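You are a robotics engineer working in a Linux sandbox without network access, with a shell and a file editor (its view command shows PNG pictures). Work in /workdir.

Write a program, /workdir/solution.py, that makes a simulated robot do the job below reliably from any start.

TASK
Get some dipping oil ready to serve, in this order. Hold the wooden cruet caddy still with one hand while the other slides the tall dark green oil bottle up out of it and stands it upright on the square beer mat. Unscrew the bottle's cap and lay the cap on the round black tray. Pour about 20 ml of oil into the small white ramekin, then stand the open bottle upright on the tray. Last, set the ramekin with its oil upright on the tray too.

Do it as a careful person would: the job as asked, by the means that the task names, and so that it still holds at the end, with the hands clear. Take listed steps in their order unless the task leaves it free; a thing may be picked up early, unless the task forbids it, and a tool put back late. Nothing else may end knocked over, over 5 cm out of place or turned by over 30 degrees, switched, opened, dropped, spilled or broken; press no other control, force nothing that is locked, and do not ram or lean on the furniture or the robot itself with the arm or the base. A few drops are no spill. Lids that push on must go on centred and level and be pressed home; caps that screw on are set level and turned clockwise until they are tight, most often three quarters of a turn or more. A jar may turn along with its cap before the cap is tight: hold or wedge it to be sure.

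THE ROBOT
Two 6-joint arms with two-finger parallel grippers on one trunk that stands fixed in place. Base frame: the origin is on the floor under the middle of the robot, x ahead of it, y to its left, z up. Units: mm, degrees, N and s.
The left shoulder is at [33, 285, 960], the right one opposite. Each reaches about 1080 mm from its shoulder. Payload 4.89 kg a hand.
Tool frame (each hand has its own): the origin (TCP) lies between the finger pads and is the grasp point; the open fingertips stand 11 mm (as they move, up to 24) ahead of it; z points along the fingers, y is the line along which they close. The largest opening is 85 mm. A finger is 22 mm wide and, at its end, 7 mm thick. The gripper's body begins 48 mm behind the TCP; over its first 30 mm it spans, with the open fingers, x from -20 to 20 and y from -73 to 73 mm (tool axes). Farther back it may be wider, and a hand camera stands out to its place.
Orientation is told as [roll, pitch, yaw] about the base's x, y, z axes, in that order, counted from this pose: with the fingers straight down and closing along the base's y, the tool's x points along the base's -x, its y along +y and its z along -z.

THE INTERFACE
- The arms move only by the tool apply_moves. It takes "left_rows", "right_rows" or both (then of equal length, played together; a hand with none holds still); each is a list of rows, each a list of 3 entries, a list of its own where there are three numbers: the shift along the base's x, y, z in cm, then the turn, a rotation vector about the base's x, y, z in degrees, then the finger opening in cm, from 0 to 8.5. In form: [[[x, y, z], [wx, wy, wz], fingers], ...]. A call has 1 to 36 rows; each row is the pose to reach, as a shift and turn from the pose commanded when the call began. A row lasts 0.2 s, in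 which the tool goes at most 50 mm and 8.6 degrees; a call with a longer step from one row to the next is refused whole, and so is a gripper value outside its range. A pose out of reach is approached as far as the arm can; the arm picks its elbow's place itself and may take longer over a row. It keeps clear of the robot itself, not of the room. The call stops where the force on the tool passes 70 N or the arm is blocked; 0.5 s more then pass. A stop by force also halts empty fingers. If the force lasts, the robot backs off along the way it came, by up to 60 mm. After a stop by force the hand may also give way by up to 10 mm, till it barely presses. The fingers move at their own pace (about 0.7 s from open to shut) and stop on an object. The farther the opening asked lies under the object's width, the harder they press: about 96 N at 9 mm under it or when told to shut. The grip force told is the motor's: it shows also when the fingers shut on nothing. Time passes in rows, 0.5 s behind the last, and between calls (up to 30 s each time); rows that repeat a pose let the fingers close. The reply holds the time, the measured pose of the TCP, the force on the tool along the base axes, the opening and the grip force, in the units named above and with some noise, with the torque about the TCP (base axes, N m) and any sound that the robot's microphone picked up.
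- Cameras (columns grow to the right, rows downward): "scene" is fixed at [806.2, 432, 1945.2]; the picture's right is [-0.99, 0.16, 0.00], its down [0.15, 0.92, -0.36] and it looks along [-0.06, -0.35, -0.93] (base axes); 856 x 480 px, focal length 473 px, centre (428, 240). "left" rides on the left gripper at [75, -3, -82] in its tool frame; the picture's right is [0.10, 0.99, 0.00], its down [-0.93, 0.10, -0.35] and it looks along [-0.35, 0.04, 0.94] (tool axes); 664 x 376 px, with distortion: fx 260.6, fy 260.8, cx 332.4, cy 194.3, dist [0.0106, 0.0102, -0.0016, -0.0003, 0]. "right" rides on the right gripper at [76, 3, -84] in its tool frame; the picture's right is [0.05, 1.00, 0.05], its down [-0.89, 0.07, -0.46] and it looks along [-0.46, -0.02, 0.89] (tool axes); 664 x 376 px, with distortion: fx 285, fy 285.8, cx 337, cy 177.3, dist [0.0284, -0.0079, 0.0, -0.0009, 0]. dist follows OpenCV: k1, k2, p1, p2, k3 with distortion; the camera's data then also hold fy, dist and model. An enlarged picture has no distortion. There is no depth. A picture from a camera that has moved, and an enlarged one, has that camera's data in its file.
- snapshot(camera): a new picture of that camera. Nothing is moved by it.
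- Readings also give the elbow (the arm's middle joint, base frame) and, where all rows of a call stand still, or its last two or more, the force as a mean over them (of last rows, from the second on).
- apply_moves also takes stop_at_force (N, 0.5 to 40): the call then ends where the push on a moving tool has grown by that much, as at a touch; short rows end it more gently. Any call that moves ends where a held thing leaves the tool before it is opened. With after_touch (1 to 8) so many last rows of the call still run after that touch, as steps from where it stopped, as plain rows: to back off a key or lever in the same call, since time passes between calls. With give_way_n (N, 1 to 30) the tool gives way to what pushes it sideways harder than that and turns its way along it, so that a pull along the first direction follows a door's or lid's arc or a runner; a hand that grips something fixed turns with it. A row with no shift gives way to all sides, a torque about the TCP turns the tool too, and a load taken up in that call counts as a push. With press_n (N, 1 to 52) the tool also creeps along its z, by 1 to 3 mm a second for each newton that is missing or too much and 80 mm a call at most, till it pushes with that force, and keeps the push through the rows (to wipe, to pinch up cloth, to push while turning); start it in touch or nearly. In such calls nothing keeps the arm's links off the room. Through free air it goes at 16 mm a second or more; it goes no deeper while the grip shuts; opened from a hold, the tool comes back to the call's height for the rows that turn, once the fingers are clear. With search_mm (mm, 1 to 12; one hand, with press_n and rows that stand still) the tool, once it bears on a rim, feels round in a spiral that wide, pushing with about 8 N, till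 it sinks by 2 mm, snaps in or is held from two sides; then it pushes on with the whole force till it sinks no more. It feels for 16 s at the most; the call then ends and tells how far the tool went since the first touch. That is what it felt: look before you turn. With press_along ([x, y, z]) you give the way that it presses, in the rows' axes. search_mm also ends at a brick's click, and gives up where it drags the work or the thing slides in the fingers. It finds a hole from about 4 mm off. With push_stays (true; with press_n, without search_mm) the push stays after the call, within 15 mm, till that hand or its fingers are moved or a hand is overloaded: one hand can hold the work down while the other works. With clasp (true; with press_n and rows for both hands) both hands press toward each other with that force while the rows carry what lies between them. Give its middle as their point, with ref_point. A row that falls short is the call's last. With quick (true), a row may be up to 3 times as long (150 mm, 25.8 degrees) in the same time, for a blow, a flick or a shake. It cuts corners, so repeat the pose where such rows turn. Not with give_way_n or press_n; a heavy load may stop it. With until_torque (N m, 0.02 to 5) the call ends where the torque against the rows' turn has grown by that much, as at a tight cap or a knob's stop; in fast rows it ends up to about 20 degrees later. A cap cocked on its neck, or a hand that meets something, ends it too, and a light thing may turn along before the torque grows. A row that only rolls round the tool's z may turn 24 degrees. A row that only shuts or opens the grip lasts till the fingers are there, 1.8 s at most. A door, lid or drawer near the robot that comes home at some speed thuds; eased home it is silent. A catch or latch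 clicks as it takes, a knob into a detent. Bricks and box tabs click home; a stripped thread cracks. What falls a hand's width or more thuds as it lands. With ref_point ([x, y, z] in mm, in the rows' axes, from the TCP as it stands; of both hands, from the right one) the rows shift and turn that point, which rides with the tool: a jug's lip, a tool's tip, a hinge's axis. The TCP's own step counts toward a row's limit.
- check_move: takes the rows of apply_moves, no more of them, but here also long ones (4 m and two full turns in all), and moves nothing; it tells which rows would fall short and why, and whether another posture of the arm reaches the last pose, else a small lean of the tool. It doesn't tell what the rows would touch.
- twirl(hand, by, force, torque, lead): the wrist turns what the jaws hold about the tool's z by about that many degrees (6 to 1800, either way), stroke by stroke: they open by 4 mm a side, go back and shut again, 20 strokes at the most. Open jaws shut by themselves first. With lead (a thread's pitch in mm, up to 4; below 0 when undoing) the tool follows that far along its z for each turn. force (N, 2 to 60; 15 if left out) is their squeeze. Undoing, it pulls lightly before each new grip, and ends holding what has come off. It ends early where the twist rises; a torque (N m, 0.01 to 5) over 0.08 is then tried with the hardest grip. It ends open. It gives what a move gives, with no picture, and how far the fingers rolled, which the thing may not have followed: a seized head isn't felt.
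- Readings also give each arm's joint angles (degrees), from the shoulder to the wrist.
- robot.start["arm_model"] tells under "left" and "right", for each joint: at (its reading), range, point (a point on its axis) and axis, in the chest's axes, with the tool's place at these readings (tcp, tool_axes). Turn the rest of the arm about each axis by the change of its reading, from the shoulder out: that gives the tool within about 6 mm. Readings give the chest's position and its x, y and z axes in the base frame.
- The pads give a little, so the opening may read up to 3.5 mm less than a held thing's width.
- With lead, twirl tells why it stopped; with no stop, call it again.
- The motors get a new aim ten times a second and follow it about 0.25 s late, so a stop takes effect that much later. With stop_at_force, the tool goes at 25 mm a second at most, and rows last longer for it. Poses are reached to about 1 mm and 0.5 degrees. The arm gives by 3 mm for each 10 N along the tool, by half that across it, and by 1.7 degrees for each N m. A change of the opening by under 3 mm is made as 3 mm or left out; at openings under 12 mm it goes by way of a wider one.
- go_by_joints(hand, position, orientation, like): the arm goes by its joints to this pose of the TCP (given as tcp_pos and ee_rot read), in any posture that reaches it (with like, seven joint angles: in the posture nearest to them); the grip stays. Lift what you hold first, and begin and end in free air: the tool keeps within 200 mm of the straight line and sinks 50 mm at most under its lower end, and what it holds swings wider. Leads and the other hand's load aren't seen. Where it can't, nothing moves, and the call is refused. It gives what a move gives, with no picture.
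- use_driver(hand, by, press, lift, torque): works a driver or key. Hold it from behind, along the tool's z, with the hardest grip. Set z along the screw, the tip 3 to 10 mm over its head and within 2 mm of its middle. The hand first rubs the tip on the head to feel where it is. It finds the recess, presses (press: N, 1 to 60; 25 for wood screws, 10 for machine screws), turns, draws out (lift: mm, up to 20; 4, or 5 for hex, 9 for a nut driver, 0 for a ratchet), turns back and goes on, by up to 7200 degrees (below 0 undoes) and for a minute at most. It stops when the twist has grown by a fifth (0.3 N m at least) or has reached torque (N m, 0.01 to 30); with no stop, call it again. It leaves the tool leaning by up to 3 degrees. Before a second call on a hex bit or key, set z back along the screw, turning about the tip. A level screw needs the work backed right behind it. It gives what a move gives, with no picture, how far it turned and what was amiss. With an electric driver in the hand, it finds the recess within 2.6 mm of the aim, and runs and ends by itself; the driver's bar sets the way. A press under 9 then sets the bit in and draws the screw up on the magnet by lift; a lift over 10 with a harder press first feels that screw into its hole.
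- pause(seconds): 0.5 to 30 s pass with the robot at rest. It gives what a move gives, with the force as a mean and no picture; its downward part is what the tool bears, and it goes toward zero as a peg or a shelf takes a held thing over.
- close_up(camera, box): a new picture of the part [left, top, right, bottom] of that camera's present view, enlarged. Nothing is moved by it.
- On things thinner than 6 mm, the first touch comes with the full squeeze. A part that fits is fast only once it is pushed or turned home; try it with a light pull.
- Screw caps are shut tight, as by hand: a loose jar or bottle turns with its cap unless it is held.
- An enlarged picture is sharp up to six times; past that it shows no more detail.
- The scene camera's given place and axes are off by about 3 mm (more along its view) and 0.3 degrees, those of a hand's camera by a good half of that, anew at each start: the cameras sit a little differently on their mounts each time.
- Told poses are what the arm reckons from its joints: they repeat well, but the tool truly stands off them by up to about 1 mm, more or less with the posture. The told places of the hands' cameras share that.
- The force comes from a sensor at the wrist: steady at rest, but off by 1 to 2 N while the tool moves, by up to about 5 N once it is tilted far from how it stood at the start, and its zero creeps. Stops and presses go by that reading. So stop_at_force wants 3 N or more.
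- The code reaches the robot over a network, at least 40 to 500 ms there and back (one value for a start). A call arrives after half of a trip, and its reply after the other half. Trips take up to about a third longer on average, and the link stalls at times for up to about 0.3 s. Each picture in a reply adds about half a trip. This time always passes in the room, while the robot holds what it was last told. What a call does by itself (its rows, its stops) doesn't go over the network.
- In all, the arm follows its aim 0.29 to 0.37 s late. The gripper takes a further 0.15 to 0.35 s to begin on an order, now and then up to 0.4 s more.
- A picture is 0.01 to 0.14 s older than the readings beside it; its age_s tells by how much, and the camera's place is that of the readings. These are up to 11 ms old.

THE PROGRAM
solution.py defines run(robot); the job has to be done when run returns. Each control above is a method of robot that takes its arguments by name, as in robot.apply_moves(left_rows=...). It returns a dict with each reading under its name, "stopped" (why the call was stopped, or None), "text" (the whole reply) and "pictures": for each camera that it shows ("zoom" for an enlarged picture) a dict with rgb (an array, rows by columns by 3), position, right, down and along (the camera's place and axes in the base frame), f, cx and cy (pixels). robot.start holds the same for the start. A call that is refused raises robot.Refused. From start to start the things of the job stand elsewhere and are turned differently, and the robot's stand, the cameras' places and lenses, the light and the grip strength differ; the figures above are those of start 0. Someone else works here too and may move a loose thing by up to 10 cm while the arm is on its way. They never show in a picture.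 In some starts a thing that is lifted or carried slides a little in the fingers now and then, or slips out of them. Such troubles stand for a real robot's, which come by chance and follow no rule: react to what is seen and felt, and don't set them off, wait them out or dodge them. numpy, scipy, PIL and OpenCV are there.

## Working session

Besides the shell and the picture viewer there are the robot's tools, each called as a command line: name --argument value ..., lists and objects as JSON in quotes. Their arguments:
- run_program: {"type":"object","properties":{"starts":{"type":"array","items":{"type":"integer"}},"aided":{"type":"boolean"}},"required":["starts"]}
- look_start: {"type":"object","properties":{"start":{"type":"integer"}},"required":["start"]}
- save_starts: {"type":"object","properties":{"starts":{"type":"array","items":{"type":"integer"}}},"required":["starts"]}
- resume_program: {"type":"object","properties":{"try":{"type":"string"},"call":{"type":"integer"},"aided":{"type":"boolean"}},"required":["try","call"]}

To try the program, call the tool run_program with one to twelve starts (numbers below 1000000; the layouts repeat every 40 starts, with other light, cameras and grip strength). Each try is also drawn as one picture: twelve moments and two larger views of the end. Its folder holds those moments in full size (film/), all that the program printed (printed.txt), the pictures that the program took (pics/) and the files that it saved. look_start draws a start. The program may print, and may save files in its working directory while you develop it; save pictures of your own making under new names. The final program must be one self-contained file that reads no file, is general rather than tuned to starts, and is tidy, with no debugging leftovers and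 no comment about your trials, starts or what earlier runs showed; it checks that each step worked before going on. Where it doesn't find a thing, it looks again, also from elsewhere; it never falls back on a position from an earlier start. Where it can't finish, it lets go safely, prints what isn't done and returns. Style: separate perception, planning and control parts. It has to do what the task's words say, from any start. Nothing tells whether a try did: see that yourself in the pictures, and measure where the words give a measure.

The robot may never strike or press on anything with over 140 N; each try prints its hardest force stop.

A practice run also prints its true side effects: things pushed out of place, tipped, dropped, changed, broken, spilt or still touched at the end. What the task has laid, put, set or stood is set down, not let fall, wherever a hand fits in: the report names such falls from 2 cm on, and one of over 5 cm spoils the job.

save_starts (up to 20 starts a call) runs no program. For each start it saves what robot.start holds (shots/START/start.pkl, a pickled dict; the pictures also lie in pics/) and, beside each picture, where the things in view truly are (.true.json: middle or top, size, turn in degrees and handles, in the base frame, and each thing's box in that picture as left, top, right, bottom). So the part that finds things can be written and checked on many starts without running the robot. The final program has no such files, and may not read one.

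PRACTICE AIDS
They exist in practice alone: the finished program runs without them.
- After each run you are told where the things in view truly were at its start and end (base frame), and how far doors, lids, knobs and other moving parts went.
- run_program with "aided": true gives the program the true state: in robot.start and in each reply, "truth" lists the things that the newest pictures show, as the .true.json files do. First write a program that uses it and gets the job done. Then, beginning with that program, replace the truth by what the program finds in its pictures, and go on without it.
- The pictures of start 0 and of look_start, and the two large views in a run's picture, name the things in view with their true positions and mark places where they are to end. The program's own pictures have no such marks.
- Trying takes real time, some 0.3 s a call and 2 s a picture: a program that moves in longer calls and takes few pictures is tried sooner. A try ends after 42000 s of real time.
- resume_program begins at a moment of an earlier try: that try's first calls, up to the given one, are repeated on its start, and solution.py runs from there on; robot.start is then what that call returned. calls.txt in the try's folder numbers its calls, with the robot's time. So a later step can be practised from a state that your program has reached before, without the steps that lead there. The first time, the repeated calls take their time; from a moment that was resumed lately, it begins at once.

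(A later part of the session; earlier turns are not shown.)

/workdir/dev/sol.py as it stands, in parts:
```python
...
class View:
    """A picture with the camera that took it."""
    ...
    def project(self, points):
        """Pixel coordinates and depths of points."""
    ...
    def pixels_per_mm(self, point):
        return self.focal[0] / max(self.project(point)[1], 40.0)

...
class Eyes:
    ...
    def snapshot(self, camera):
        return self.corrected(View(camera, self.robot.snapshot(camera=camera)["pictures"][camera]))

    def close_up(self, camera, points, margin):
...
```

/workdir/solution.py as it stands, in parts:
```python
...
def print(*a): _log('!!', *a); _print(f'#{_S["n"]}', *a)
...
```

```bash
cd /workdir; cat parts/12_clutter.py parts/14_eyes.py
```

```text
CLUTTER_CELL, CLUTTER_TOP = 8.0, 320.0
TABLE_X, TABLE_Y = np.arange(440.0, 1350.0, CLUTTER_CELL), np.arange(-800.0, 1000.0, CLUTTER_CELL)


def outside_hull(corners, points):
    """How far points lie outside the level convex hull of the corners."""
    sides = ConvexHull(corners[:, :2]).equations
    return (points[..., :2] @ sides[:, :2].T + sides[:, 2]).max(-1)


def sharp_patches(marked, brightness):
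    """The marked patches with a sharp border: things have one, a sheen has none."""
    count, labels = cv2.connectedComponents(marked)
    kernel = np.ones((3, 3), np.uint8)
    border = marked > cv2.erode(marked, kernel)
    sharp = cv2.morphologyEx(brightness, cv2.MORPH_GRADIENT, kernel)[border] > 0.4
    keep = np.bincount(labels[border], sharp, count) > 12 + 0.35 * np.bincount(labels[border], None, count)
    return keep[labels].astype(np.uint8)


def clutter_heights(views, table_z, known, balls):
    """Heights of the other things on the table, such as a standing menu, cell by cell.

    A cell is built up as far as its column looks pale from above, unless a hand's
    camera sees bare table at its foot.  Outside the scene camera's view the hands'
    cameras decide.  Known holds points of the things of the job; the balls cover
    these things and the arms.
    """
    levels = np.arange(5.0, CLUTTER_TOP, 10.0)
    points = grid(TABLE_X, TABLE_Y, table_z + levels).reshape(len(TABLE_X), len(TABLE_Y), -1, 3)
    feet = points[:, :, 0]
    slack = cv2.getStructuringElement(cv2.MORPH_ELLIPSE, (7, 7))
    from_above = np.zeros(points.shape[:3])
    pale_votes, bare_foot = np.zeros(feet.shape[:2]), np.zeros(feet.shape[:2], bool)
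    for view in views:
        colour, uv = view.log_colour(blur=0.5), view.project(points)[0]
        mask = np.uint8(view.nearness(balls) == 0)
        between = uv[outside_hull(known, feet) < 0, 0]
        table = sample(colour, between)[sample(mask, between, 0) > 0.99]
        if len(table) < 50:
            continue
        red, green, blue = np.moveaxis(colour - np.median(table, 0), -1, 0)
        pale = sharp_patches(((green > 0.3) & (blue > 0.45)) * mask, green.copy())
        unlike = (np.hypot(red - green, blue - green) > 0.18) | (np.abs(green) > 0.45)
        pale, unlike = (sample((2.0 * cv2.dilate(marked * mask, slack) - 1.0) * mask, uv, 0)
                        for marked in (pale, unlike))
        if view.camera == "scene":
            from_above = pale
        else:
            pale_votes += pale[..., 3:15].mean(-1) > 0.4
            bare_foot |= unlike[..., :6].mean(-1) < -0.5
    rise = np.cumsum(from_above + 0.01, -1)
    heights = np.where(rise.max(-1) >= 4.0, levels[rise.argmax(-1)] + 10.0, 0.0)
    heights[(np.abs(from_above).sum(-1) < 4.0) & (rise[..., -1] > 0) & (pale_votes >= 2)] = CLUTTER_TOP
    heights[bare_foot | (cKDTree(known[:, :2]).query(feet[..., :2])[0] < 18.0)] = 0.0
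    return heights


ANYWHERE = np.diag([200.0, 200.0, 2.5]) ** 2     # the doubt about a thing of which only the height is known


def fuse(sightings):
    """The pose that best agrees with the sightings, turned like the first, and the doubt that is left."""
    weights = np.linalg.inv([sighting.doubt for sighting in sightings])
    doubt = np.linalg.inv(weights.sum(0))
    position = doubt @ sum(weight @ origin(sighting.pose) for weight, sighting in zip(weights, sightings))
    return frame(position, sightings[0].pose[:3, :3]), doubt


def agreeing(sightings):
    """The strongest group of sightings that agree within their doubts, the best one first."""
    def agree(a, b):
        gap = origin(a.pose) - origin(b.pose)
        return gap @ np.linalg.solve(a.doubt + b.doubt, gap) < 3.2 ** 2

    groups = [[other for other in ranked(sightings) if agree(one, other)] for one in sightings if one.camera]
    return max(groups, key=lambda group: sum(sighting.merit for sighting in group), default=[])


class Eyes:
    """Takes the pictures and keeps the world's poses up to date."""

    def __init__(self, robot, world):
        self.robot, self.world = robot, world
        self.lenses = {camera: View(camera, picture) for camera, picture in robot.start["pictures"].items()}
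        self.scene_error = np.zeros(3)
        self.doubts = {}

    def corrected(self, view):
        if view.camera == "scene":
            view.pose = frame(-self.scene_error) @ view.pose
        return view

    def lens(self, camera):
        """A camera as it stands now, without a new picture."""
        view = copy(self.lenses[camera])
        if camera in HANDS:
            view.pose = self.world.tools[camera] @ self.world.arms[camera].mount
        return self.corrected(view)

    def snapshot(self, camera):
        return self.corrected(View(camera, self.robot.snapshot(camera=camera)["pictures"][camera]))

    def close_up(self, camera, points, margin):
        lens = self.lens(camera)
        uv = lens.project(points)[0]
        margin = margin * lens.pixels_per_mm(points.mean(0))
        low = np.clip(uv.min(0) - margin, 0, lens.size - 24)
        high = np.clip(uv.max(0) + margin, low + 23, lens.size - 1)
        if np.any(high - low > 0.85 * lens.size):
            return self.snapshot(camera)
        reply = self.robot.close_up(camera=camera, box=[int(edge) for edge in (*low, *high)])
        return self.corrected(View(camera, reply["pictures"]["zoom"]))

    def screens(self, *without):
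        """Balls of all that may hide a thing."""
        arms = [self.world.arm_balls(hand) + (0, 0, 0, 2.0) for hand in HANDS]
        return np.vstack(arms + [self.world.thing_balls(without) + (0, 0, 0, 1.0)])

    def look(self, camera, name, outline, pose, margin):
        view = self.close_up(camera, transform(pose, outline.points), margin)
        return Look(view, outline, pose, self.screens(*self.world.parts(name)))

    def outline(self, name):
        if name == "bottle":
            return bottle_outline(self.world.capped, 110.0 if self.world.bottle_in_caddy() else 0.0)
        return OUTLINES[name]

    def cameras_on(self, name, least=IN_VIEW):
        """The cameras that should have a thing in view, the best one first."""
        outline, pose, worth = self.outline(name), self.world.poses[name], {}
        screens, middle = self.screens(*self.world.parts(name)), transform(pose, outline.middle[None])[0]
        for camera in HANDS if name == "bottle" else (*HANDS, "scene"):
            lens = self.lens(camera)
            points, _, _, shows = outline.seen(lens, pose)
            share = np.sum(shows & lens.shows(points, lens.nearness(screens))) / max(shows.sum(), 1)
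            grazing = name in ("mat", "tray", "ramekin") and unit(lens.eye - middle)[2] < 0.22
            if share > least and lens.project(middle)[1] > 60.0 and not grazing:
                worth[camera] = share ** 2 / (600.0 + norm(lens.eye - middle))
        return sorted(worth, key=worth.get, reverse=True)

    def sighting(self, name, camera, reach):
        """A thing as a camera sees it, where it was or else up to reach from there; None if it does not."""
        pose = self.world.poses[name]
        look = self.look(camera, name, self.outline(name), pose, reach + 15.0)
        poses, freedom = variants(name, pose)
        found = look.sight(pose[None], 16.0, freedom + "z")
        if found.merit < 0.5:
            elsewhere = look.sight(poses, reach, freedom + "z")
            if elsewhere.merit > found.merit + 0.1:
                found = elsewhere
        return found if found.convincing else None

    def locate(self, name, reach=115.0, wanted=2):
        """Looks for a thing near where it was; returns the sightings that placed it."""
        before = self.world.poses[name]
        memory = Sighting(before, self.doubts.get(name, ANYWHERE) + 2.0 ** 2 * np.eye(3))
        sightings, group, seen = [memory], [], []
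        for camera in self.cameras_on(name):
            if len(seen) < wanted:
                sightings += filter(None, [self.sighting(name, camera, reach)])
                group = agreeing(sightings)
                seen = [sighting for sighting in group if sighting.camera]
        if sum(sighting.merit for sighting in group) < 0.4:
            return []
        pose, self.doubts[name] = fuse(seen + [memory if len(group) > len(seen) else Sighting(before, ANYWHERE)])
        if name == "caddy" and pose[:3, 0] @ before[:3, 0] < 0:
            pose = pose @ turn(EZ, 180.0)
        self.world.set_pose(name, pose)
        return seen

    def bottle_slide(self, hand):
        """The pose to which the bottle has slid in a hand's fingers, or None if it has stayed put."""
        pivot = origin(self.world.held[hand][1])[2] * EZ
        outline, pose = self.outline("bottle").about(pivot), self.world.poses["bottle"] @ frame(pivot)
        looks = [self.look(camera, "bottle", outline, pose, 50.0) for camera in self.cameras_on("bottle", 0.15)]
        amounts, gain = fit_slide(looks, pose) if looks else (np.zeros(3), 0.0)
        slid, ends = nudge(pose, "xzY", amounts), np.array([0 * EZ, BOTTLE_HEIGHT * EZ]) - pivot
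        if gain > 16.0 and norm(transform(slid, ends) - transform(pose, ends)).max() > 7.0:
            return slid @ frame(-pivot)
        return None

    def scan(self, view, name):
        """Places anywhere on the table where a picture may show a thing, the likeliest first."""
        middle = np.array([TABLE_X.mean(), TABLE_Y.mean(), self.world.table_z])
        poses, freedom = variants(name, frame(middle))
        if name == "tray":
            poses, freedom = np.array([nudge(poses[0], "s", [size]) for size in spread(14.0, 2.0)]), "xys"
        outline, screens = OUTLINES[name], self.screens(*self.world.poses)
        places = Look(view, outline, poses[0], screens).search(poses, (np.ptp(TABLE_X) / 2, np.ptp(TABLE_Y) / 2), 6)
        fits = [Look(view, outline, pose, screens).refine(pose, freedom) for pose in places]
        others = [self.world.footprint(other) for other in self.world.poses if other != name]
        return [fit.pose for fit in ranked(fits) if all(outside_hull(other, origin(fit.pose)) > 0 for other in others)]

    def discover(self, name, views):
        """Searches whole pictures for a thing and confirms it in close-ups; returns those sightings."""
        for view in views:
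            for pose in self.scan(view, name):
                self.world.poses[name], self.doubts[name] = pose, np.diag([200.0, 200.0, 10.0]) ** 2
                group = self.locate(name, 30.0, 3)
                if sum(sighting.merit for sighting in group) > 0.55:
                    return group
        self.world.poses.pop(name, None)
        return []

    def discover_bottle(self):
        """Finds the bottle in the caddy, and turns the caddy's frame so that the bottle stands at -x."""
        world = self.world
        world.poses["bottle"], self.doubts["bottle"] = frame(world.position("caddy") + CADDY_FLOOR * EZ), ANYWHERE
        if not (self.locate("bottle", 60.0) and world.bottle_in_caddy()):
            del world.poses["bottle"]
            return False
        if (world.position("bottle") - world.position("caddy")) @ world.poses["caddy"][:3, 0] > 0:
            world.poses["caddy"] = world.poses["caddy"] @ turn(EZ, 180.0)
        return True

    def chart(self, groups, views):
        """From the first sightings: the table, the scene camera's error and the other things."""
        world = self.world
        errors = []
        for name, group in groups.items():
            on_table = Sighting(frame((*world.position(name)[:2], world.table_z)), ANYWHERE * np.diag([1, 1, 0.1]))
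            world.poses[name], self.doubts[name] = fuse(group + [on_table])
            errors += [origin(one.pose) - world.position(name) for one in group
                       if one.camera == "scene" and len(group) > 1 and name != "tray"]
        self.scene_error = np.median(errors, 0) if errors else np.zeros(3)
        world.outline_work()

        cells = grid(TABLE_X, TABLE_Y, [world.table_z])
        covered = cells[np.any([outside_hull(world.footprint(name), cells) < 0 for name in groups], 0)]
        balls = np.vstack([self.screens() + (0, 0, 0, 6.0), balls_at(covered, 12.0),
                           placed(world.poses["caddy"], balls_at(grid([-38, 38], [-12, 12], [310]), 30.0)),
                           placed(world.poses["caddy"], balls_at(grid([-40], [-42, 42], [76]), 28.0))])
        heights = clutter_heights([self.corrected(view) for view in views], world.table_z, covered, balls).ravel()
        world.clutter = balls_at(np.vstack([cells[heights > drop] + (heights[heights > drop, None] - drop) * EZ
                                            for drop in np.arange(0.0, CLUTTER_TOP, 20.0)]), GRAIN)


class OilGauge:
    """Reads the oil in the ramekin from how high it stands on the wall that faces a hand's camera."""

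    FLOOR, FLOOR_RADIUS, FLARE = 8.0, 36.8, 0.09
    FILM = 2.0      # depth of a puddle that does not yet cover the floor
    HEIGHTS = np.arange(3.0, 36.0, 0.2)

    def __init__(self, eyes, camera):
        self.eyes, self.camera, self.pose = eyes, camera, eyes.world.poses["ramekin"]
        self.framed = transform(self.pose, OUTLINES["ramekin"].points)

    def look(self):
        """A new look at the ramekin, which has to be still in its place."""
        view = self.eyes.close_up(self.camera, self.framed, 12.0)
        look = Look(view, OUTLINES["ramekin"], self.pose, self.eyes.screens("ramekin") + (0, 0, 0, 4.0))
        found = look.refine(self.pose, "xyz")
        if found.match < 0.75 or norm(np.cross(origin(found.pose - self.pose), view.pose[:3, 2])) > 8.0:
            raise Failure("the ramekin is not where it was")
        self.pose = found.pose
        return look

    def colours(self, look, points):
        """Log colours at points inside the ramekin, masked where something hides them."""
        view, eye = look.view, look.view.eye - origin(self.pose)
        at_rim = points + (eye - points) * ((RAMEKIN_HEIGHT - points[..., 2:]) / (eye[2] - points[..., 2:]))
        uv = view.project(points + origin(self.pose))[0]
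        hidden = (norm(at_rim[..., :2]) > 38.5) | ~view.shows(points + origin(self.pose), look.nearness)
        return [np.ma.array(channel, mask=hidden) for channel in np.moveaxis(sample(view.log_colour(blur=0.8), uv), -1, 0)]

    def volume(self, level):
        depth = level - self.FLOOR
        return np.pi * (self.FLOOR_RADIUS + self.FLARE * depth / 2) ** 2 * depth / 1000.0

    def read(self):
        """Millilitres in the ramekin: the level is the sharp edge at which the wall's yellow ends."""
        look = self.look()
        radii = self.FLOOR_RADIUS + self.FLARE * (self.HEIGHTS - self.FLOOR)
        around = heading(azimuth(origin(self.pose) - look.view.eye) + np.arange(-45.0, 45.0, 0.5))
        _, green, blue = self.colours(look, radii[:, None, None] * around + self.HEIGHTS[:, None, None] * EZ)
        white = np.ma.median((green - blue)[self.HEIGHTS > 22.0])
        yellow = (np.ma.median(green - blue, 1) - white).filled(0.0)
        level = self.HEIGHTS[np.argmin(yellow > max(0.12, 0.35 * yellow[:10].mean()))]
        if level > self.FLOOR + 1.0:
            level = step_position(self.HEIGHTS, np.gradient(blue, axis=0).mean(1).filled(0.0), level)

        floor = grid(spread(36.0, 1.5), spread(36.0, 1.5), [self.FLOOR])
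        _, green, blue = self.colours(look, floor[norm(floor[:, :2]) < self.FLOOR_RADIUS - 3.0])
        wet = np.sum((green - blue).filled(0.0) > white + 0.18) / max(green.count(), 1)
        return max(wet * self.volume(self.FLOOR + self.FILM), self.volume(level))


def step_position(places, slope, near):
    """The middle of the steepest rise near a place."""
    slope = np.convolve(slope, np.hanning(11), "same") * (np.abs(places - near) < 2.5)
    top = np.maximum(slope - 0.6 * slope.max(), 0)
    return places @ top / top.sum() if top.any() else near
```

run_program --starts '[90,99,100,21,23,29]' --aided true

```text
start 90: the program ran to its end; ended at 364 s after 217 calls; force stops 0; side effects: none; picture: runs/017_start90/film.png
truly, at the start (base frame, mm): cruet caddy middle [983.0, 6.0, 933.0], turned 91.0 degrees; tall oil bottle middle [986.0, -39.0, 904.0], turned -92.0 degrees; beer mat middle [1027.0, -164.0, 741.0], turned -68.0 degrees; round tray middle [828.0, 255.0, 751.0], turned 74.0 degrees; ramekin middle [653.0, -339.0, 763.0], turned -87.0 degrees
truly, at the end (base frame, mm): cruet caddy middle [983.0, 6.0, 933.0], turned 90.0 degrees; tall oil bottle middle [829.0, 159.0, 900.0], turned -107.0 degrees; beer mat middle [1027.0, -164.0, 741.0], turned -68.0 degrees; round tray middle [828.0, 255.0, 751.0], turned 74.0 degrees; ramekin middle [749.0, 267.0, 767.0], turned 3.0 degrees
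truly, parts that move: menu left panel turns from 172 (shut) to 0 (open) degrees: 41 at the start, 41 to 41 on the way, 41 at the end; menu right panel turns from 172 (shut) to 0 (open) degrees: 43 at the start, 43 to 43 on the way, 43 at the end
#217 Done, with about 20 ml of oil in the ramekin.

start 99: the program ran to its end; ended at 201 s after 113 calls; force stops 0; side effects: none; picture: runs/017_start99/film.png
truly, at the start (base frame, mm): cruet caddy middle [938.0, 214.0, 946.0], turned -16.0 degrees; tall oil bottle middle [900.0, 217.0, 918.0], turned -150.0 degrees; beer mat middle [888.0, -283.0, 754.0], turned -102.0 degrees; round tray middle [748.0, 593.0, 766.0], turned -20.0 degrees; ramekin middle [734.0, -211.0, 776.0], turned 31.0 degrees
truly, at the end (base frame, mm): cruet caddy middle [937.0, 213.0, 946.0], turned -15.0 degrees; tall oil bottle middle [696.0, 32.0, 910.0], turned -174.0 degrees; beer mat middle [888.0, -284.0, 754.0], turned -102.0 degrees; round tray middle [748.0, 593.0, 766.0], turned -20.0 degrees; ramekin middle [734.0, -211.0, 776.0], turned 31.0 degrees
truly, parts that move: menu right panel turns from 172 (shut) to 0 (open) degrees: 43 at the start, 43 to 43 on the way, 43 at the end; menu left panel turns from 172 (shut) to 0 (open) degrees: 41 at the start, 41 to 41 on the way, 41 at the end
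#75 Trying to lay the cap on the tray: the cap slipped out of the left hand
#76 MOVED lid [735. -25. 770.] by [ 60. -58.  -3.] tilt 90
#97 Trying to lay the cap on the tray: no way was found to take the cap
#101 Trying to lay the cap on the tray: no way was found to take the cap
#105 Trying to lay the cap on the tray: no way was found to take the cap
#113 Not done: lay the cap on the tray; pour the oil; stand the bottle on the tray; set the ramekin on the tray

start 100: the program ran to its end; ended at 468 s after 267 calls; force stops 0; side effects: none; picture: runs/017_start100/film.png
truly, at the start (base frame, mm): cruet caddy middle [945.0, 128.0, 942.0], turned 123.0 degrees; tall oil bottle middle [965.0, 96.0, 914.0], turned 45.0 degrees; beer mat middle [918.0, -184.0, 751.0], turned -90.0 degrees; round tray middle [819.0, 528.0, 761.0], turned 91.0 degrees; ramekin middle [599.0, -170.0, 773.0], turned -87.0 degrees
truly, at the end (base frame, mm): cruet caddy middle [946.0, 127.0, 942.0], turned 123.0 degrees; tall oil bottle middle [820.0, 415.0, 910.0], turned 50.0 degrees; beer mat middle [918.0, -184.0, 751.0], turned -90.0 degrees; round tray middle [819.0, 528.0, 761.0], turned 91.0 degrees; ramekin middle [744.0, 572.0, 777.0], turned -90.0 degrees
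truly, parts that move: menu right panel turns from 172 (shut) to 0 (open) degrees: 43 at the start, 43 to 43 on the way, 43 at the end; menu left panel turns from 172 (shut) to 0 (open) degrees: 41 at the start, 41 to 41 on the way, 41 at the end
#34 slid [ -1.  -22.2  -0.2] 25
#74 Trying to lay the cap on the tray: the cap slipped out of the left hand
#267 Done, with about 19 ml of oil in the ramekin.

start 21: the program ran to its end; ended at 376 s after 230 calls; force stops 0; side effects: none; picture: runs/017_start21/film.png
truly, at the start (base frame, mm): cruet caddy middle [838.0, 121.0, 929.0], turned -92.0 degrees; tall oil bottle middle [851.0, 164.0, 901.0], turned -142.0 degrees; beer mat middle [984.0, -249.0, 738.0], turned 114.0 degrees; round tray middle [806.0, 460.0, 749.0], turned 151.0 degrees; ramekin middle [802.0, -178.0, 760.0], turned 33.0 degrees
truly, at the end (base frame, mm): cruet caddy middle [838.0, 119.0, 929.0], turned -92.0 degrees; tall oil bottle middle [702.0, 396.0, 897.0], turned 159.0 degrees; beer mat middle [984.0, -249.0, 738.0], turned 114.0 degrees; round tray middle [806.0, 460.0, 749.0], turned 151.0 degrees; ramekin middle [817.0, 410.0, 764.0], turned -39.0 degrees
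truly, parts that move: menu right panel turns from 172 (shut) to 0 (open) degrees: 43 at the start, 43 to 43 on the way, 43 at the end; menu left panel turns from 172 (shut) to 0 (open) degrees: 41 at the start, 41 to 41 on the way, 41 at the end
#99 slid [ 1.6 -6.3 -4.1] 27
#112 slid [-0.5 -5.6 -3.5] 36
#230 Done, with about 19 ml of oil in the ramekin.

start 23: the program ran to its end; ended at 417 s after 224 calls; force stops 0; side effects: none; picture: runs/017_start23/film.png
truly, at the start (base frame, mm): cruet caddy middle [937.0, 66.0, 940.0], turned -96.0 degrees; tall oil bottle middle [951.0, 101.0, 912.0], turned -38.0 degrees; beer mat middle [866.0, -208.0, 748.0], turned 25.0 degrees; round tray middle [765.0, 375.0, 758.0], turned 90.0 degrees; ramekin middle [698.0, 111.0, 770.0], turned -170.0 degrees
truly, at the end (base frame, mm): cruet caddy middle [937.0, 66.0, 940.0], turned -97.0 degrees; tall oil bottle middle [665.0, 323.0, 907.0], turned 51.0 degrees; beer mat middle [866.0, -208.0, 748.0], turned 25.0 degrees; round tray middle [765.0, 375.0, 758.0], turned 90.0 degrees; ramekin middle [810.0, 354.0, 774.0], turned 78.0 degrees
truly, parts that move: menu left panel turns from 172 (shut) to 0 (open) degrees: 41 at the start, 41 to 41 on the way, 41 at the end; menu right panel turns from 172 (shut) to 0 (open) degrees: 43 at the start, 43 to 43 on the way, 43 at the end
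#125 slid [-1.5 -6.8  0.1] 36
#224 Done, with about 20 ml of oil in the ramekin.

start 29: the program ran to its end; ended at 451 s after 271 calls; force stops 0; side effects: none; picture: runs/017_start29/film.png
truly, at the start (base frame, mm): cruet caddy middle [878.0, 387.0, 938.0], turned 108.0 degrees; tall oil bottle middle [895.0, 354.0, 910.0], turned 138.0 degrees; beer mat middle [913.0, -28.0, 746.0], turned 120.0 degrees; round tray middle [710.0, 775.0, 757.0], turned 77.0 degrees; ramekin middle [645.0, 131.0, 769.0], turned -142.0 degrees
truly, at the end (base frame, mm): cruet caddy middle [882.0, 386.0, 938.0], turned 107.0 degrees; tall oil bottle middle [769.0, 697.0, 906.0], turned 89.0 degrees; beer mat middle [913.0, -28.0, 746.0], turned 120.0 degrees; round tray middle [710.0, 775.0, 757.0], turned 77.0 degrees; ramekin middle [642.0, 731.0, 772.0], turned -92.0 degrees
truly, parts that move: menu right panel turns from 172 (shut) to 0 (open) degrees: 43 at the start, 43 to 43 on the way, 43 at the end; menu left panel turns from 172 (shut) to 0 (open) degrees: 41 at the start, 41 to 41 on the way, 41 at the end
#27 MOVED tall oil bottle [895. 353. 910.] by [-55. -26.   0.] tilt 0
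#27 MOVED salt shaker [904. 437. 798.] by [  2. -57.   0.] tilt 0
#27 MOVED lid [ 895.  353. 1059.] by [-55. -26.   0.] tilt 0
#63 Trying to leave the caddy in its place: the right hand did not arrive (it fell short)
#266 MOVED salt shaker [907. 379. 798.] by [ 2. 56.  0.] tilt 0
#271 Done, with about 22 ml of oil in the ramekin.
```

```bash
cd /workdir; sed -n '/== unscrew/,$p' runs/017_start99/log.txt | cut -c1-260 | head -50; echo; sed -n '/== unscrew/,/== pour/p' runs/017_start100/log.txt | cut -c1-260 | head -40
```

```text
== unscrew the cap
53 87.5 l travel 15 [ 500.1  395.6 1234.2] F [-1.6 -0.5 -1. ] M [0.0, -0.27, 0.07] w 34.4   
54 89.4 l set_fingers 2 [ 500.2  395.5 1234.2] F [-1.5 -0.5 -1. ] M [0.0, -0.28, 0.08] w 85.1   
55 91.4 r travel 5 [ 817.6 -296.1  908.8] F [ 1.3 -2.4  1.8] M [0.22, 0.25, 0.37] w 45.5   
56 93.3 r set_fingers 2 [ 817.6 -296.   909. ] F [ 1.3 -2.4  2.1] M [0.21, 0.28, 0.38] w 85.1   
  see bottle r#57:0.98/0.66 l#58:0.93/0.60 2 [ 887.2 -284.5  756.8] err [ 0.2 -0.5  2.3] sd [2.4 1.7 2.7]
59 98.5 r reach_in 16 [ 884.4 -285.1  878.6] F [ 1.1 -2.2  1.4] M [0.21, 0.21, 0.34] w 85.1   
60 101.3 r set_fingers 2 [ 884.1 -285.   878.8] F [ 2.1 -1.1  4.1] M [0.3, 0.15, 0.38] w 53.3   
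61 103.1 r lift 4 [ 885.  -285.6  912.8] F [ 0.9 -2.7 -4.3] M [0.24, 0.17, 0.38] w 53.3   bottle off [-0.3 -0.   3. ] tilt 0.2/0
  slide r l#62 r#63 [-1.8  2.4 -0.4] 4.50 
64 108.9 r travel 17 [660.8  95.6 906. ] F [ 1.8 -2.6 -3.8] M [0.23, 0.29, 0.41] w 52.7   bottle off [-0.5  0.3  3.2] tilt 0.2/0
  slide r l#65 r#66 [-0.1 -1.  -0.1] 0.91 
67 113.5 l travel 11 [ 663.1   96.4 1154.3] F [ 0.   0.1 -0.2] M [-0.03, 0.0, 0.0] w 54.4   
  see cap l#68:0.97/1.00 1 [ 665.7   95.7 1077.1] err [ 1.7 -0.3  1.1] sd [2.5 2.1 2.5]
69 117.1 l reach_in 11 [ 666.    96.  1103.4] F [-0.2  0.3  0.3] M [-0.03, -0.02, 0.0] w 54.4   
70 141.6 l unscrew 0 [ 665.7   95.2 1111.8] F [-0.6  0.  -0.1] M [-0.01, -0.08, -0.02] w 27.2 it has come off its thread and is still held {'fingers rolled': -330.0, 'strokes': 3} 
71 143.7 l unscrew_cap 6 [ 665.5   95.4 1156.5] F [-0.7  0.1 -0.6] M [0.0, -0.09, -0.03] w 27.2   cap off [-0.7 -0.1  1.5] tilt 0.4/1
72 149.3 l unscrew_cap 23 [ 665.5   95.1 1156.8] F [-0.4  0.4 -0.1] M [-0.05, -0.05, -0.01] w 26.8   cap off [-0.5  0.  -1.2] tilt 0.4/1
== lay the cap on the tray
  see tray s#73:0.78/1.00 l#74:0.76/0.57 2 [750.  586.8 754.1] err [ 2.  -6.2 -0.4] sd [3.3 3.4 2.1]
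75 155.9 l travel 27 [ 694.9  319.2 1033.7] F [-0.7 -0.1 -0.1] M [0.03, -0.12, 0.0] w 22.9 stopped in row 14 (left hand): the held thing left the tool; the commanded pose is now the measured one {'heard': 'thud, thud'} cap off [-14.8 346.2  -5. ] tilt 0.0/171
!! Trying to lay the cap on the tray: the cap slipped out of the left hand
!! MOVED lid [735. -25. 770.] by [ 60. -58.  -3.] tilt 90
76 157.8 l set_fingers 2 [ 695.1  319.4 1033.6] F [-0.5 -0.2  0.1] M [0.04, -0.08, 0.0] w 54.0   
77 159.6 l release 4 [ 695.1  319.2 1084.1] F [-0.7  0.  -0.4] M [0.0, -0.12, -0.02] w 54.0   
  see cap r#78:0.70/0.64 l#79:0.75/0.44 s#80:0.72/0.69 0 [694.9 319.2 754. ] err [-100.1  402.2   -2. ] sd [2.5 2.1 2.5]
81 165.3 l travel 16 [ 691.2  487.5 1070.4] F [-1.6 -0.2 -1.9] M [-0.1, -0.24, 0.23] w 54.0   
82 167.0 l set_fingers 2 [ 691.4  487.7 1070.2] F [-2.   0.3 -2. ] M [-0.16, -0.29, 0.26] w 84.8   
  see cap r#83:0.70/0.83 l#84:0.56/1.00 s#85:NONE 0 [694.9 319.2 754. ] err [-100.1  402.2   -2. ] sd [2.5 2.1 2.5]
86 170.8 l travel 6 [ 708.5  421.3 1185. ] F [-0.9  0.4 -0.6] M [-0.04, -0.13, 0.06] w 84.8   
  see cap r#87:NONE l#88:0.63/0.97 s#89:0.56/1.00 0 [694.9 319.2 754. ] err [-100.1  402.2   -2. ] sd [2.5 2.1 2.5]
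90 175.3 l travel 10 [ 503.7  641.9 1152.5] F [-2.3 -0.4 -1.3] M [-0.07, -0.36, 0.3] w 84.8   
  see cap r#91:0.72/0.69 l#92:0.72/1.00 s#93:NONE 1 [552.6 424.2 753.9] err [-242.4  507.2   -2.1] sd [3.6 4.7 2.4]
  see tray s#94:0.82/1.00 l#95:0.85/0.64 2 [750.9 587.8 755. ] err [ 2.9 -5.2  0.5] sd [3.1 3.1 2.6]
  see cap l#96:0.69/1.00 s#97:NONE 1 [552.3 425.3 754.2] err [-242.7  508.3   -1.8] sd [2.6 3.7 3. ]
!! Trying to lay the cap on the tray: no way was found to take the cap
  see tray s#98:0.83/1.00 l#99:0.93/0.62 2 [751.4 588.6 756. ] err [ 3.4 -4.4  1.5] sd [2.9 2.9 2.8]
  see cap l#100:0.67/1.00 s#101:NONE 1 [552.1 426.9 754.8] err [-242.9  509.9   -1.2] sd [2.4 3.5 3.4]
!! Trying to lay the cap on the tray: no way was found to take the cap
  see tray s#102:0.81/1.00 l#103:1.00/0.62 2 [751.1 589.5 757.2] err [ 3.1 -3.5  2.7] sd [2.9 2.9 2.9]
  see cap l#104:0.67/1.00 s#105:NONE 1 [552.5 426.2 754.8] err [-242.5  509.2   -1.2] sd [2.3 3.5 3.7]
!! Trying to lay the cap on the tray: no way was found to take the cap
== let go
106 186.3 l travel 9 [ 499.7  396.  1233.8] F [-1.9 -0.5 -0.6] M [-0.02, -0.29, 0.08] w 84.8   
107 188.2 r travel 5 [693.2  31.1 911.5] F [ 0.8 -2.4 -3.8] M [0.21, 0.24, 0.36] w 52.7   bottle off [-0.2 -0.2  2.7] tilt 0.2/0
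  slide r l#108 r#109 [-0.5 -0.1 -0.2] 2.41 
110 193.2 r lower 33 [693.4  31.2 877.8] F [ 1.4 -2.1 -1.3] M [0.24, 0.28, 0.43] w 52.7 stopped in row 14 (right hand): the force on the tool changed by as much as was asked; the commanded pose now   bottle off [ 0.1 -0.2  3. ] tilt 0.2/0
111 194.9 r set_fingers 2 [693.4  31.2 877.7] F [ 1.1 -2.2  1.5] M [0.2, 0.23, 0.36] w 85.1   
112 197.1 r release 6 [627.7  13.7 910. ] F [ 1.4 -2.4  0.9] M [0.23, 0.16, 0.38] w 85.1   
== leave the caddy in its place

== unscrew the cap
50 82.1 l travel 16 [ 499.7  394.9 1231.1] F [-2.4 -0.5 -0.1] M [0.02, -0.33, 0.15] w 34.1   
51 84.2 l set_fingers 2 [ 499.7  394.8 1231.2] F [-2.5 -0.6 -0.2] M [0.02, -0.35, 0.17] w 85.1   
52 86.2 r travel 6 [ 850.6 -206.4  905.7] F [-0.2 -0.3  0.5] M [0.05, 0.02, 0.01] w 46.4   
53 88.0 r set_fingers 2 [ 850.7 -206.4  905.7] F [-0.3 -0.7  0.7] M [0.06, 0.03, 0.05] w 85.1   
  see bottle l#54:0.96/1.00 r#55:0.98/0.60 2 [ 917.5 -182.1  753.1] err [2.5 0.9 1.6] sd [2.2 1.8 2.5]
56 93.0 r reach_in 16 [ 915.7 -183.6  874.2] F [-0.7 -0.3  0.4] M [0.03, -0.03, 0.01] w 85.1   
57 95.6 r set_fingers 2 [ 915.6 -183.5  874.4] F [-0.5  0.3  0.5] M [-0.01, 0.0, 0.01] w 51.9   
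58 97.3 r lift 4 [ 914.5 -183.6  909.8] F [-0.3 -0.3 -5.8] M [0.08, -0.08, 0.0] w 51.9   bottle off [ 3.1 -0.7  2. ] tilt 0.2/0
  slide r l#59 r#60 [ 0.3  1.3 -0.2] -0.90 
61 102.3 r travel 14 [597.9 -63.6 902.5] F [-0.4 -0.1 -6.2] M [0.08, -0.17, 0.01] w 51.9   bottle off [3.3 0.4 1.7] tilt 0.5/1
  slide r l#62 r#63 [-0.2  0.2 -0.2] 5.05 
64 107.2 l travel 14 [ 598.   -63.2 1151.6] F [-0.5  0.3  0.3] M [-0.05, -0.05, 0.0] w 53.9   
  see cap l#65:0.97/1.00 1 [ 597.8  -62.3 1074.1] err [1.7 2.7 0.1] sd [2.4 2.2 2.5]
66 110.7 l reach_in 11 [ 598.5  -62.7 1099.7] F [-1.1  0.   0.1] M [-0.02, -0.14, 0.0] w 53.9   
67 134.6 l unscrew 0 [ 597.6  -64.3 1108.9] F [-1.3 -1.  -0.9] M [0.07, -0.11, -0.02] w 27.5 it has come off its thread and is still held {'fingers rolled': -330.0, 'strokes': 3} 
68 136.7 l unscrew_cap 6 [ 597.3  -64.3 1153.8] F [-0.8  0.4 -0.3] M [-0.06, -0.11, -0.02] w 27.5   cap off [-0.4 -0.1  0.8] tilt 0.2/1
69 142.2 l unscrew_cap 23 [ 596.9  -64.3 1153.7] F [-0.8  0.  -0.4] M [-0.01, -0.12, 0.0] w 27.5   cap off [-0.5  0.5  0.7] tilt 0.3/1
== lay the cap on the tray
  see tray s#70:0.97/1.00 1 [818.1 527.2 750.8] err [-0.9 -0.8  1.3] sd [3.6 3.5 2.1]
71 151.2 l travel 27 [779.7 479.7 818.1] F [-0.1 -0.6  0.6] M [0.08, -0.04, 0.01] w 27.5   cap off [-0.6 -0.5 -2.9] tilt 0.3/0
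  see tray s#72:1.00/0.81 1 [819.  527.8 750.9] err [ 0.  -0.2  1.4] sd [3.5 3.4 2.9]
73 152.7 l put 1 [780.6 479.5 818.3] F [-0.6  0.  -0.1] M [-0.02, -0.1, 0.0] w 27.5   cap off [-0.4 -0.5 -2.7] tilt 0.3/1
74 154.2 l lower 33 [780.6 479.4 801.3] F [-0.6  0.6  0.5] M [-0.08, -0.11, 0.01] w 23.1 stopped in row 5 (left hand): the held thing left the tool; the commanded pose is now the measured one  cap off [-1.6  0.4  1.8] tilt 0.0/0
!! Trying to lay the cap on the tray: the cap slipped out of the left hand
75 155.8 l set_fingers 2 [780.8 479.4 801.8] F [-1.1  0.6  0.1] M [-0.1, -0.18, 0.0] w 53.9   
76 157.4 l release 4 [779.9 479.1 851.5] F [-0.5  0.3 -0.4] M [-0.04, -0.07, -0.01] w 53.9   
  see cap l#77:0.94/1.00 1 [782.5 477.9 754.4] err [ 2.5 -0.1  0.4] sd [1.7 2.  2.6]
  see tray s#78:0.98/0.82 l#79:1.00/0.42 2 [820.3 527.9 751.5] err [ 1.3 -0.1  2. ] sd [2.9 3.1 2.7]
  see cap l#80:0.97/1.00 1 [782.9 477.1 753.4] err [ 2.9 -0.9 -0.6] sd [1.7 2.  2.7]
81 161.4 l travel 4 [783.8 476.6 829. ] F [-0.9  0.  -0.3] M [-0.02, -0.14, 0.0] w 53.9   
  see cap l#82:0.94/1.00 1 [782.7 476.2 752.3] err [ 2.7 -1.8 -1.7] sd [1.6 2.  2.6]
83 164.8 l reach_in 11 [782.3 476.7 778.5] F [-0.6  0.4 -0.3] M [-0.07, -0.09, 0.0] w 53.9   
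84 167.1 l set_fingers 2 [782.5 476.7 778.6] F [-1.1  0.3  0. ] M [-0.06, -0.14, 0.0] w 27.3   
85 168.8 l lift 4 [783.  476.3 814. ] F [-1.   0.2 -0.1] M [-0.04, -0.14, 0.0] w 27.3   cap off [-0.3 -0.2 -1. ] tilt 0.2/1
86 172.4 l travel 4 [781.8 479.4 818.9] F [-0.4 -0.3  0.2] M [0.02, -0.08, 0.0] w 27.3   cap off [-0.4 -0.2 -1.1] tilt 0.2/1
  see tray s#87:1.00/0.81 1 [820.8 528.1 751.7] err [1.8 0.1 2.2] sd [3.1 3.2 3.3]
88 173.9 l put 1 [782.7 480.7 818.5] F [-0.7  0.3 -0.4] M [-0.06, -0.11, -0.01] w 27.3   cap off [ 0.3 -0.2 -1.5] tilt 0.1/1
89 178.2 l lower 33 [782.3 480.2 778.6] F [-1.3 -0.3  1.6] M [0.04, -0.15, 0.01] w 27.3 stopped in row 18 (left hand): the force on the tool changed by as much as was asked; the commanded pose now l  cap off [ 0.7  0.5 -1.4] tilt 0.1/0
90 179.9 l set_fingers 2 [782.4 480.2 778.5] F [-0.9 -0.4  0.8] M [0.04, -0.13, 0.0] w 53.7   
```

View /workdir/runs/017_start99/film.png

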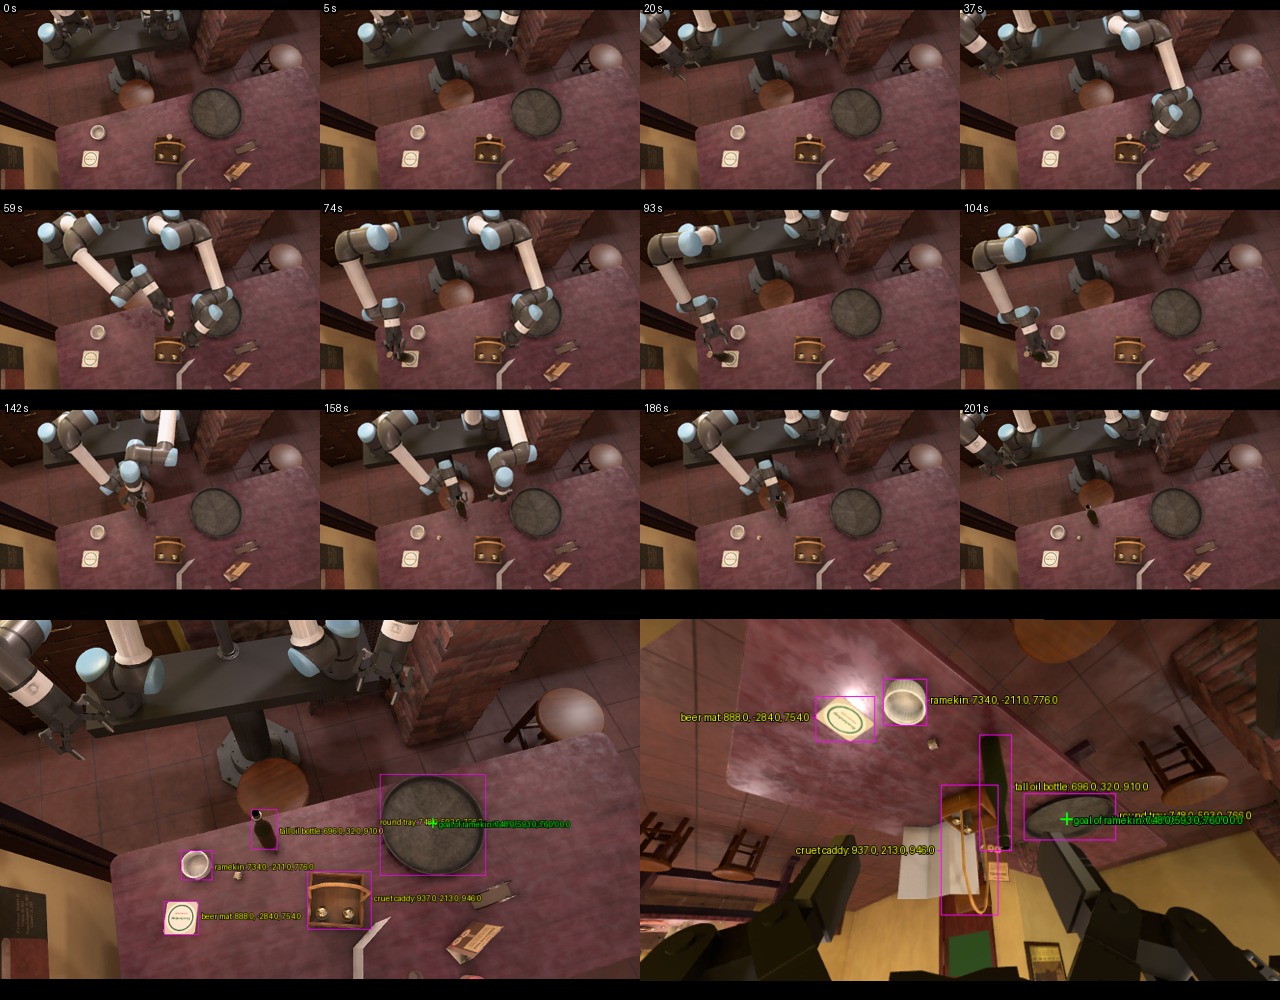

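```bash
cd /workdir; grep -H "left the tool" runs/*/log.txt | cut -c1-330; ls runs/017_start99 runs/017_start99/pics | head -80 | tr '\n' ' '; grep -n "" runs/017_start99/calls.txt | sed -n 70,80p | cut -c1-1500
```

```text
runs/015_start76/log.txt:249 373.5 l take 4 [593.5 101.  836.1] F [ 0.1  0.4 -0.1] M [-0.05, 0.04, -0.03] w 0.0 stopped in row 4 (left hand): the held thing left the tool; the commanded pose is now the measured one  ramekin off [ 3.6  1.5 -2.9] tilt 0.0/0
runs/016_start99/log.txt:78 161.8 l travel 25 [796.2 573.8 846. ] F [-0.4 -0.2  0.1] M [0.04, -0.07, -0.01] w 23.2 stopped in row 23 (left hand): the held thing left the tool; the commanded pose is now the measured one  cap off [-55.5  26.6   1.8] tilt 0.0/0
runs/017_start100/log.txt:74 154.2 l lower 33 [780.6 479.4 801.3] F [-0.6  0.6  0.5] M [-0.08, -0.11, 0.01] w 23.1 stopped in row 5 (left hand): the held thing left the tool; the commanded pose is now the measured one  cap off [-1.6  0.4  1.8] tilt 0.0/0
runs/017_start99/log.txt:75 155.9 l travel 27 [ 694.9  319.2 1033.7] F [-0.7 -0.1 -0.1] M [0.03, -0.12, 0.0] w 22.9 stopped in row 14 (left hand): the held thing left the tool; the commanded pose is now the measured one {'heard': 'thud, thud'} cap off [-14.8 346.2  -5. ] tilt 0.0/171
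runs/017_start99: calls.txt clutter.npy film film.png log.txt pics printed.txt solution.py  runs/017_start99/pics: 000_left.json 000_left.png 000_right.json 000_right.png 000_scene.json 000_scene.png 001_scene.json 001_scene.png 005_scene.json 005_scene.png 006_left.json 006_left.png 007_right.json 007_right.png 008_zoom.json 008_zoom.png 009_zoom.json 009_zoom.png 010_zoom.json 010_zoom.png 011_zoom.json 011_zoom.png 012_zoom.json 012_zoom.png 013_zoom.json 013_zoom.png 014_zoom.json 014_zoom.png 016_zoom.json 016_zoom.png 017_zoom.json 017_zoom.png 018_zoom.json 018_zoom.png 020_zoom.json 020_zoom.png 021_zoom.json 021_zoom.png 022_zoom.json 022_zoom.png 023_zoom.json 023_zoom.png 027_zoom.json 027_zoom.png 028_zoom.json 028_zoom.png 034_right.json 034_right.png 035_left.json 035_left.png 040_left.json 040_left.png 041_right.json 041_right.png 044_zoom.json 044_zoom.png 045_zoom.json 045_zoom.png 048_zoom.json 048_zoom.png 049_right.json 049_right.png 050_zoom.json 050_zoom.png 051_zoom.json 051_zoom.png 060_zoom.json 060_zoom.png 061_right.json 70:70 141.6 s twirl
71:71 143.7 s apply_moves
72:72 149.3 s apply_moves
73:73 149.6 s close_up
74:74 150.1 s close_up
75:75 155.9 s apply_moves
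76:76 157.8 s apply_moves
77:77 159.6 s apply_moves
78:78 159.9 s close_up
79:79 160.4 s close_up
80:80 160.9 s close_up
```

```bash
cd /workdir; grep -h "see cap" runs/01[5-7]*/log.txt | grep -v NONE | sed 's/\[.*err/err/; s/sd.*//' | cut -c10-90 | head -70 | paste - - ; cat dev/picof.py dev/mont.py
```

```text
 l#91:0.94/1.00 1 err [ 1.   0.9 -0.2] 	 l#105:0.94/1.00 r#106:1.00/1.00 2 err [-0.2 -1.6 -1.1] 
 l#80:0.97/1.00 1 err [ 0.2 -0.7 -3.4] 	 l#94:0.97/1.00 r#95:0.91/1.00 2 err [ 1.3 -0.8 -2.9] 
 l#67:0.94/1.00 1 err [1.9 2.7 0.5] 	 l#79:0.94/1.00 1 err [2.4 0.4 0.2] 
 l#68:0.94/1.00 1 err [-0.4 -0.2  2.7] 	 l#82:0.94/1.00 r#83:1.00/0.97 2 err [-1.  -0.6  0.3] 
 l#68:1.00/1.00 1 err [-0.5 -0.4  1.6] 	 l#82:0.97/1.00 r#83:0.94/1.00 2 err [-0.  -0.1  0.9] 
 l#66:1.00/1.00 1 err [ 0.5 -0.3 -2. ] 	 l#80:0.97/1.00 r#81:0.92/0.67 2 err [ 1.5 -0.5 -1.2] 
 l#67:1.00/1.00 1 err [ 2.1  2.8 -2.5] 	 l#80:0.97/1.00 r#81:0.88/0.92 2 err [ 2.9 -0.9 -1.3] 
 l#62:0.97/1.00 1 err [1.7 0.1 0.1] 	 l#75:0.94/1.00 r#76:0.97/1.00 2 err [-0.  -1.   2.2] 
 l#67:0.97/1.00 1 err [-0.3 -1.1  1.8] 	 l#79:1.00/1.00 1 err [ 0.9 -1.1  2.8] 
 l#62:0.97/1.00 1 err [1.5 1.6 0.6] 	 l#76:0.97/1.00 r#77:1.00/0.97 2 err [ 1.3 -1.5  0.4] 
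 l#91:1.00/1.00 1 err [ 1.3  0.3 -0.7] 	 l#105:1.00/1.00 r#106:1.00/0.97 2 err [-1.5 -0.8 -1.5] 
 l#67:0.92/1.00 1 err [ 0.1 -1.6 -2.8] 	 l#80:0.97/1.00 r#81:0.97/0.94 2 err [-0.9  1.2 -0.7] 
 l#63:1.00/1.00 1 err [-0.1  0.9 -1.8] 	 l#77:0.97/1.00 r#78:1.00/0.97 2 err [ 0.8  0.  -0.3] 
 l#71:0.94/1.00 1 err [ 1.4 -1.   0.7] 	 l#81:0.89/1.00 s#82:0.97/1.00 2 err [ 0.9 -1.7  1.3] 
 l#83:0.89/1.00 s#84:0.94/1.00 2 err [ 0.8 -1.9  0.7] 	 l#65:0.97/1.00 1 err [1.7 2.7 0.1] 
 l#77:0.94/1.00 1 err [ 2.5 -0.1  0.4] 	 l#80:0.97/1.00 1 err [ 2.9 -0.9 -0.6] 
 l#82:0.94/1.00 1 err [ 2.7 -1.8 -1.7] 	 l#92:0.94/1.00 1 err [ 2.3 -1.3 -0.1] 
 l#66:1.00/1.00 1 err [ 0.2 -0.1 -0.4] 	 l#80:0.94/1.00 r#81:1.00/1.00 2 err [ 0.4 -1.3 -2.4] 
 l#62:1.00/1.00 1 err [-0.8  3.8  3.8] 	 l#75:1.00/1.00 1 err [ 1.3 -2.8 -0.2] 
 l#78:0.97/1.00 1 err [ 2.   0.7 -0.6] 	 l#90:0.94/1.00 1 err [ 1.4 -1.2  1.1] 
 l#62:0.97/1.00 1 err [1.7 2.2 0.2] 	 l#76:0.94/1.00 r#77:1.00/0.97 2 err [ 1.7 -1.1  0.2] 
 l#68:0.97/1.00 1 err [ 1.7 -0.3  1.1] 	 r#78:0.70/0.64 l#79:0.75/0.44 s#80:0.72/0.69 0 err [-100.1  402.2   -2. ] 
"""python dev/picof.py run call... -> picture paths of these calls"""
import sys,glob,os,re
def pics(run):
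    d=f'/workdir/runs/{run}/'
    if os.path.exists(d+'calls.txt'): ns=[int(l.split()[0]) for l in open(d+'calls.txt') if l.split()[3] in('snapshot','close_up')]
    else: ns=sorted(set(range(1,999))-{int(l.split()[0]) for l in open(d+'log.txt') if l[0].isdigit()})
    fs=sorted(f for f in glob.glob(d+'pics/*.png') if not os.path.basename(f).startswith('000'))
    return dict(zip(ns,fs))
if __name__=='__main__':
    p=pics(sys.argv[1]);print(*[p[int(n)] for n in sys.argv[2:]])
import sys,cv2,numpy as np
out,cols,scale=sys.argv[1],int(sys.argv[2]),float(sys.argv[3])
ims=[]
for f in sys.argv[4:]:
    im=cv2.imread(f); im=cv2.resize(im,None,fx=scale,fy=scale,interpolation=cv2.INTER_AREA if scale<1 else cv2.INTER_CUBIC)
    cv2.putText(im,f.split('/')[-1][:-4],(3,14),0,0.45,(0,255,255),1); ims.append(im)
h=max(i.shape[0] for i in ims);w=max(i.shape[1] for i in ims)
rows=(len(ims)+cols-1)//cols
M=np.zeros((rows*h,cols*w,3),np.uint8)
for k,i in enumerate(ims): M[(k//cols)*h:(k//cols)*h+i.shape[0],(k%cols)*w:(k%cols)*w+i.shape[1]]=i
cv2.imwrite(out,M)
```

```bash
cd /workdir; cat > /tmp/x.py <<'E'

import pickle
def run(robot):
    out = []
    p = np.array([795., -83, 767])
    for cam in ("scene", "left", "right"):
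        r = robot.snapshot(camera=cam); v = View(cam, r["pictures"][cam]); out.append((cam, r["pictures"][cam]))
        print([t for t in r["truth"] if t["name"] == "lid"])
        uv = v.project(p)[0]
        for m in (45, 130):
            mm = m * v.pixels_per_mm(p)
            try:
                r = robot.close_up(camera=cam, box=[int(e) for e in (*np.maximum(uv - mm, 0), *np.minimum(uv + mm, v.size - 1))]); out.append((cam, r["pictures"]["zoom"]))
            except Exception as e: print(e)
    pickle.dump(out, open("caps.pkl", "wb"))
E
cat dev/sol.py /tmp/x.py > solution.py
```

```text
(no output)
```

resume_program --try "017_start99" --call 113 --aided true

```text
start 99: the program ran to its end; ended at 205 s after 9 calls; force stops 0; side effects: none; picture: runs/018_start99/film.png
truly, at the start (base frame, mm): cruet caddy middle [938.0, 214.0, 946.0], turned -16.0 degrees; tall oil bottle middle [900.0, 217.0, 918.0], turned -150.0 degrees; beer mat middle [888.0, -283.0, 754.0], turned -102.0 degrees; round tray middle [748.0, 593.0, 766.0], turned -20.0 degrees; ramekin middle [734.0, -211.0, 776.0], turned 31.0 degrees
truly, at the end (base frame, mm): cruet caddy middle [937.0, 213.0, 946.0], turned -15.0 degrees; tall oil bottle middle [696.0, 32.0, 910.0], turned -174.0 degrees; beer mat middle [888.0, -284.0, 754.0], turned -102.0 degrees; round tray middle [748.0, 593.0, 766.0], turned -20.0 degrees; ramekin middle [734.0, -211.0, 776.0], turned 31.0 degrees
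truly, parts that move: menu right panel turns from 172 (shut) to 0 (open) degrees: 43 at the start, 43 to 43 on the way, 43 at the end; menu left panel turns from 172 (shut) to 0 (open) degrees: 41 at the start, 41 to 41 on the way, 41 at the end
[]
[]
[]
```

```bash
cd /workdir; ls runs/018_start99/pics/*.png | tr '\n' ' '; python dev/mont.py /tmp/a.png 3 0.7 $(ls runs/018_start99/pics/*zoom.png | tail -6) $(python dev/picof.py 017_start99 78 79 92)
```

```text
runs/018_start99/pics/140_scene.png runs/018_start99/pics/141_zoom.png runs/018_start99/pics/142_zoom.png runs/018_start99/pics/143_left.png runs/018_start99/pics/144_zoom.png runs/018_start99/pics/145_zoom.png runs/018_start99/pics/146_right.png runs/018_start99/pics/147_zoom.png runs/018_start99/pics/148_zoom.png 
```

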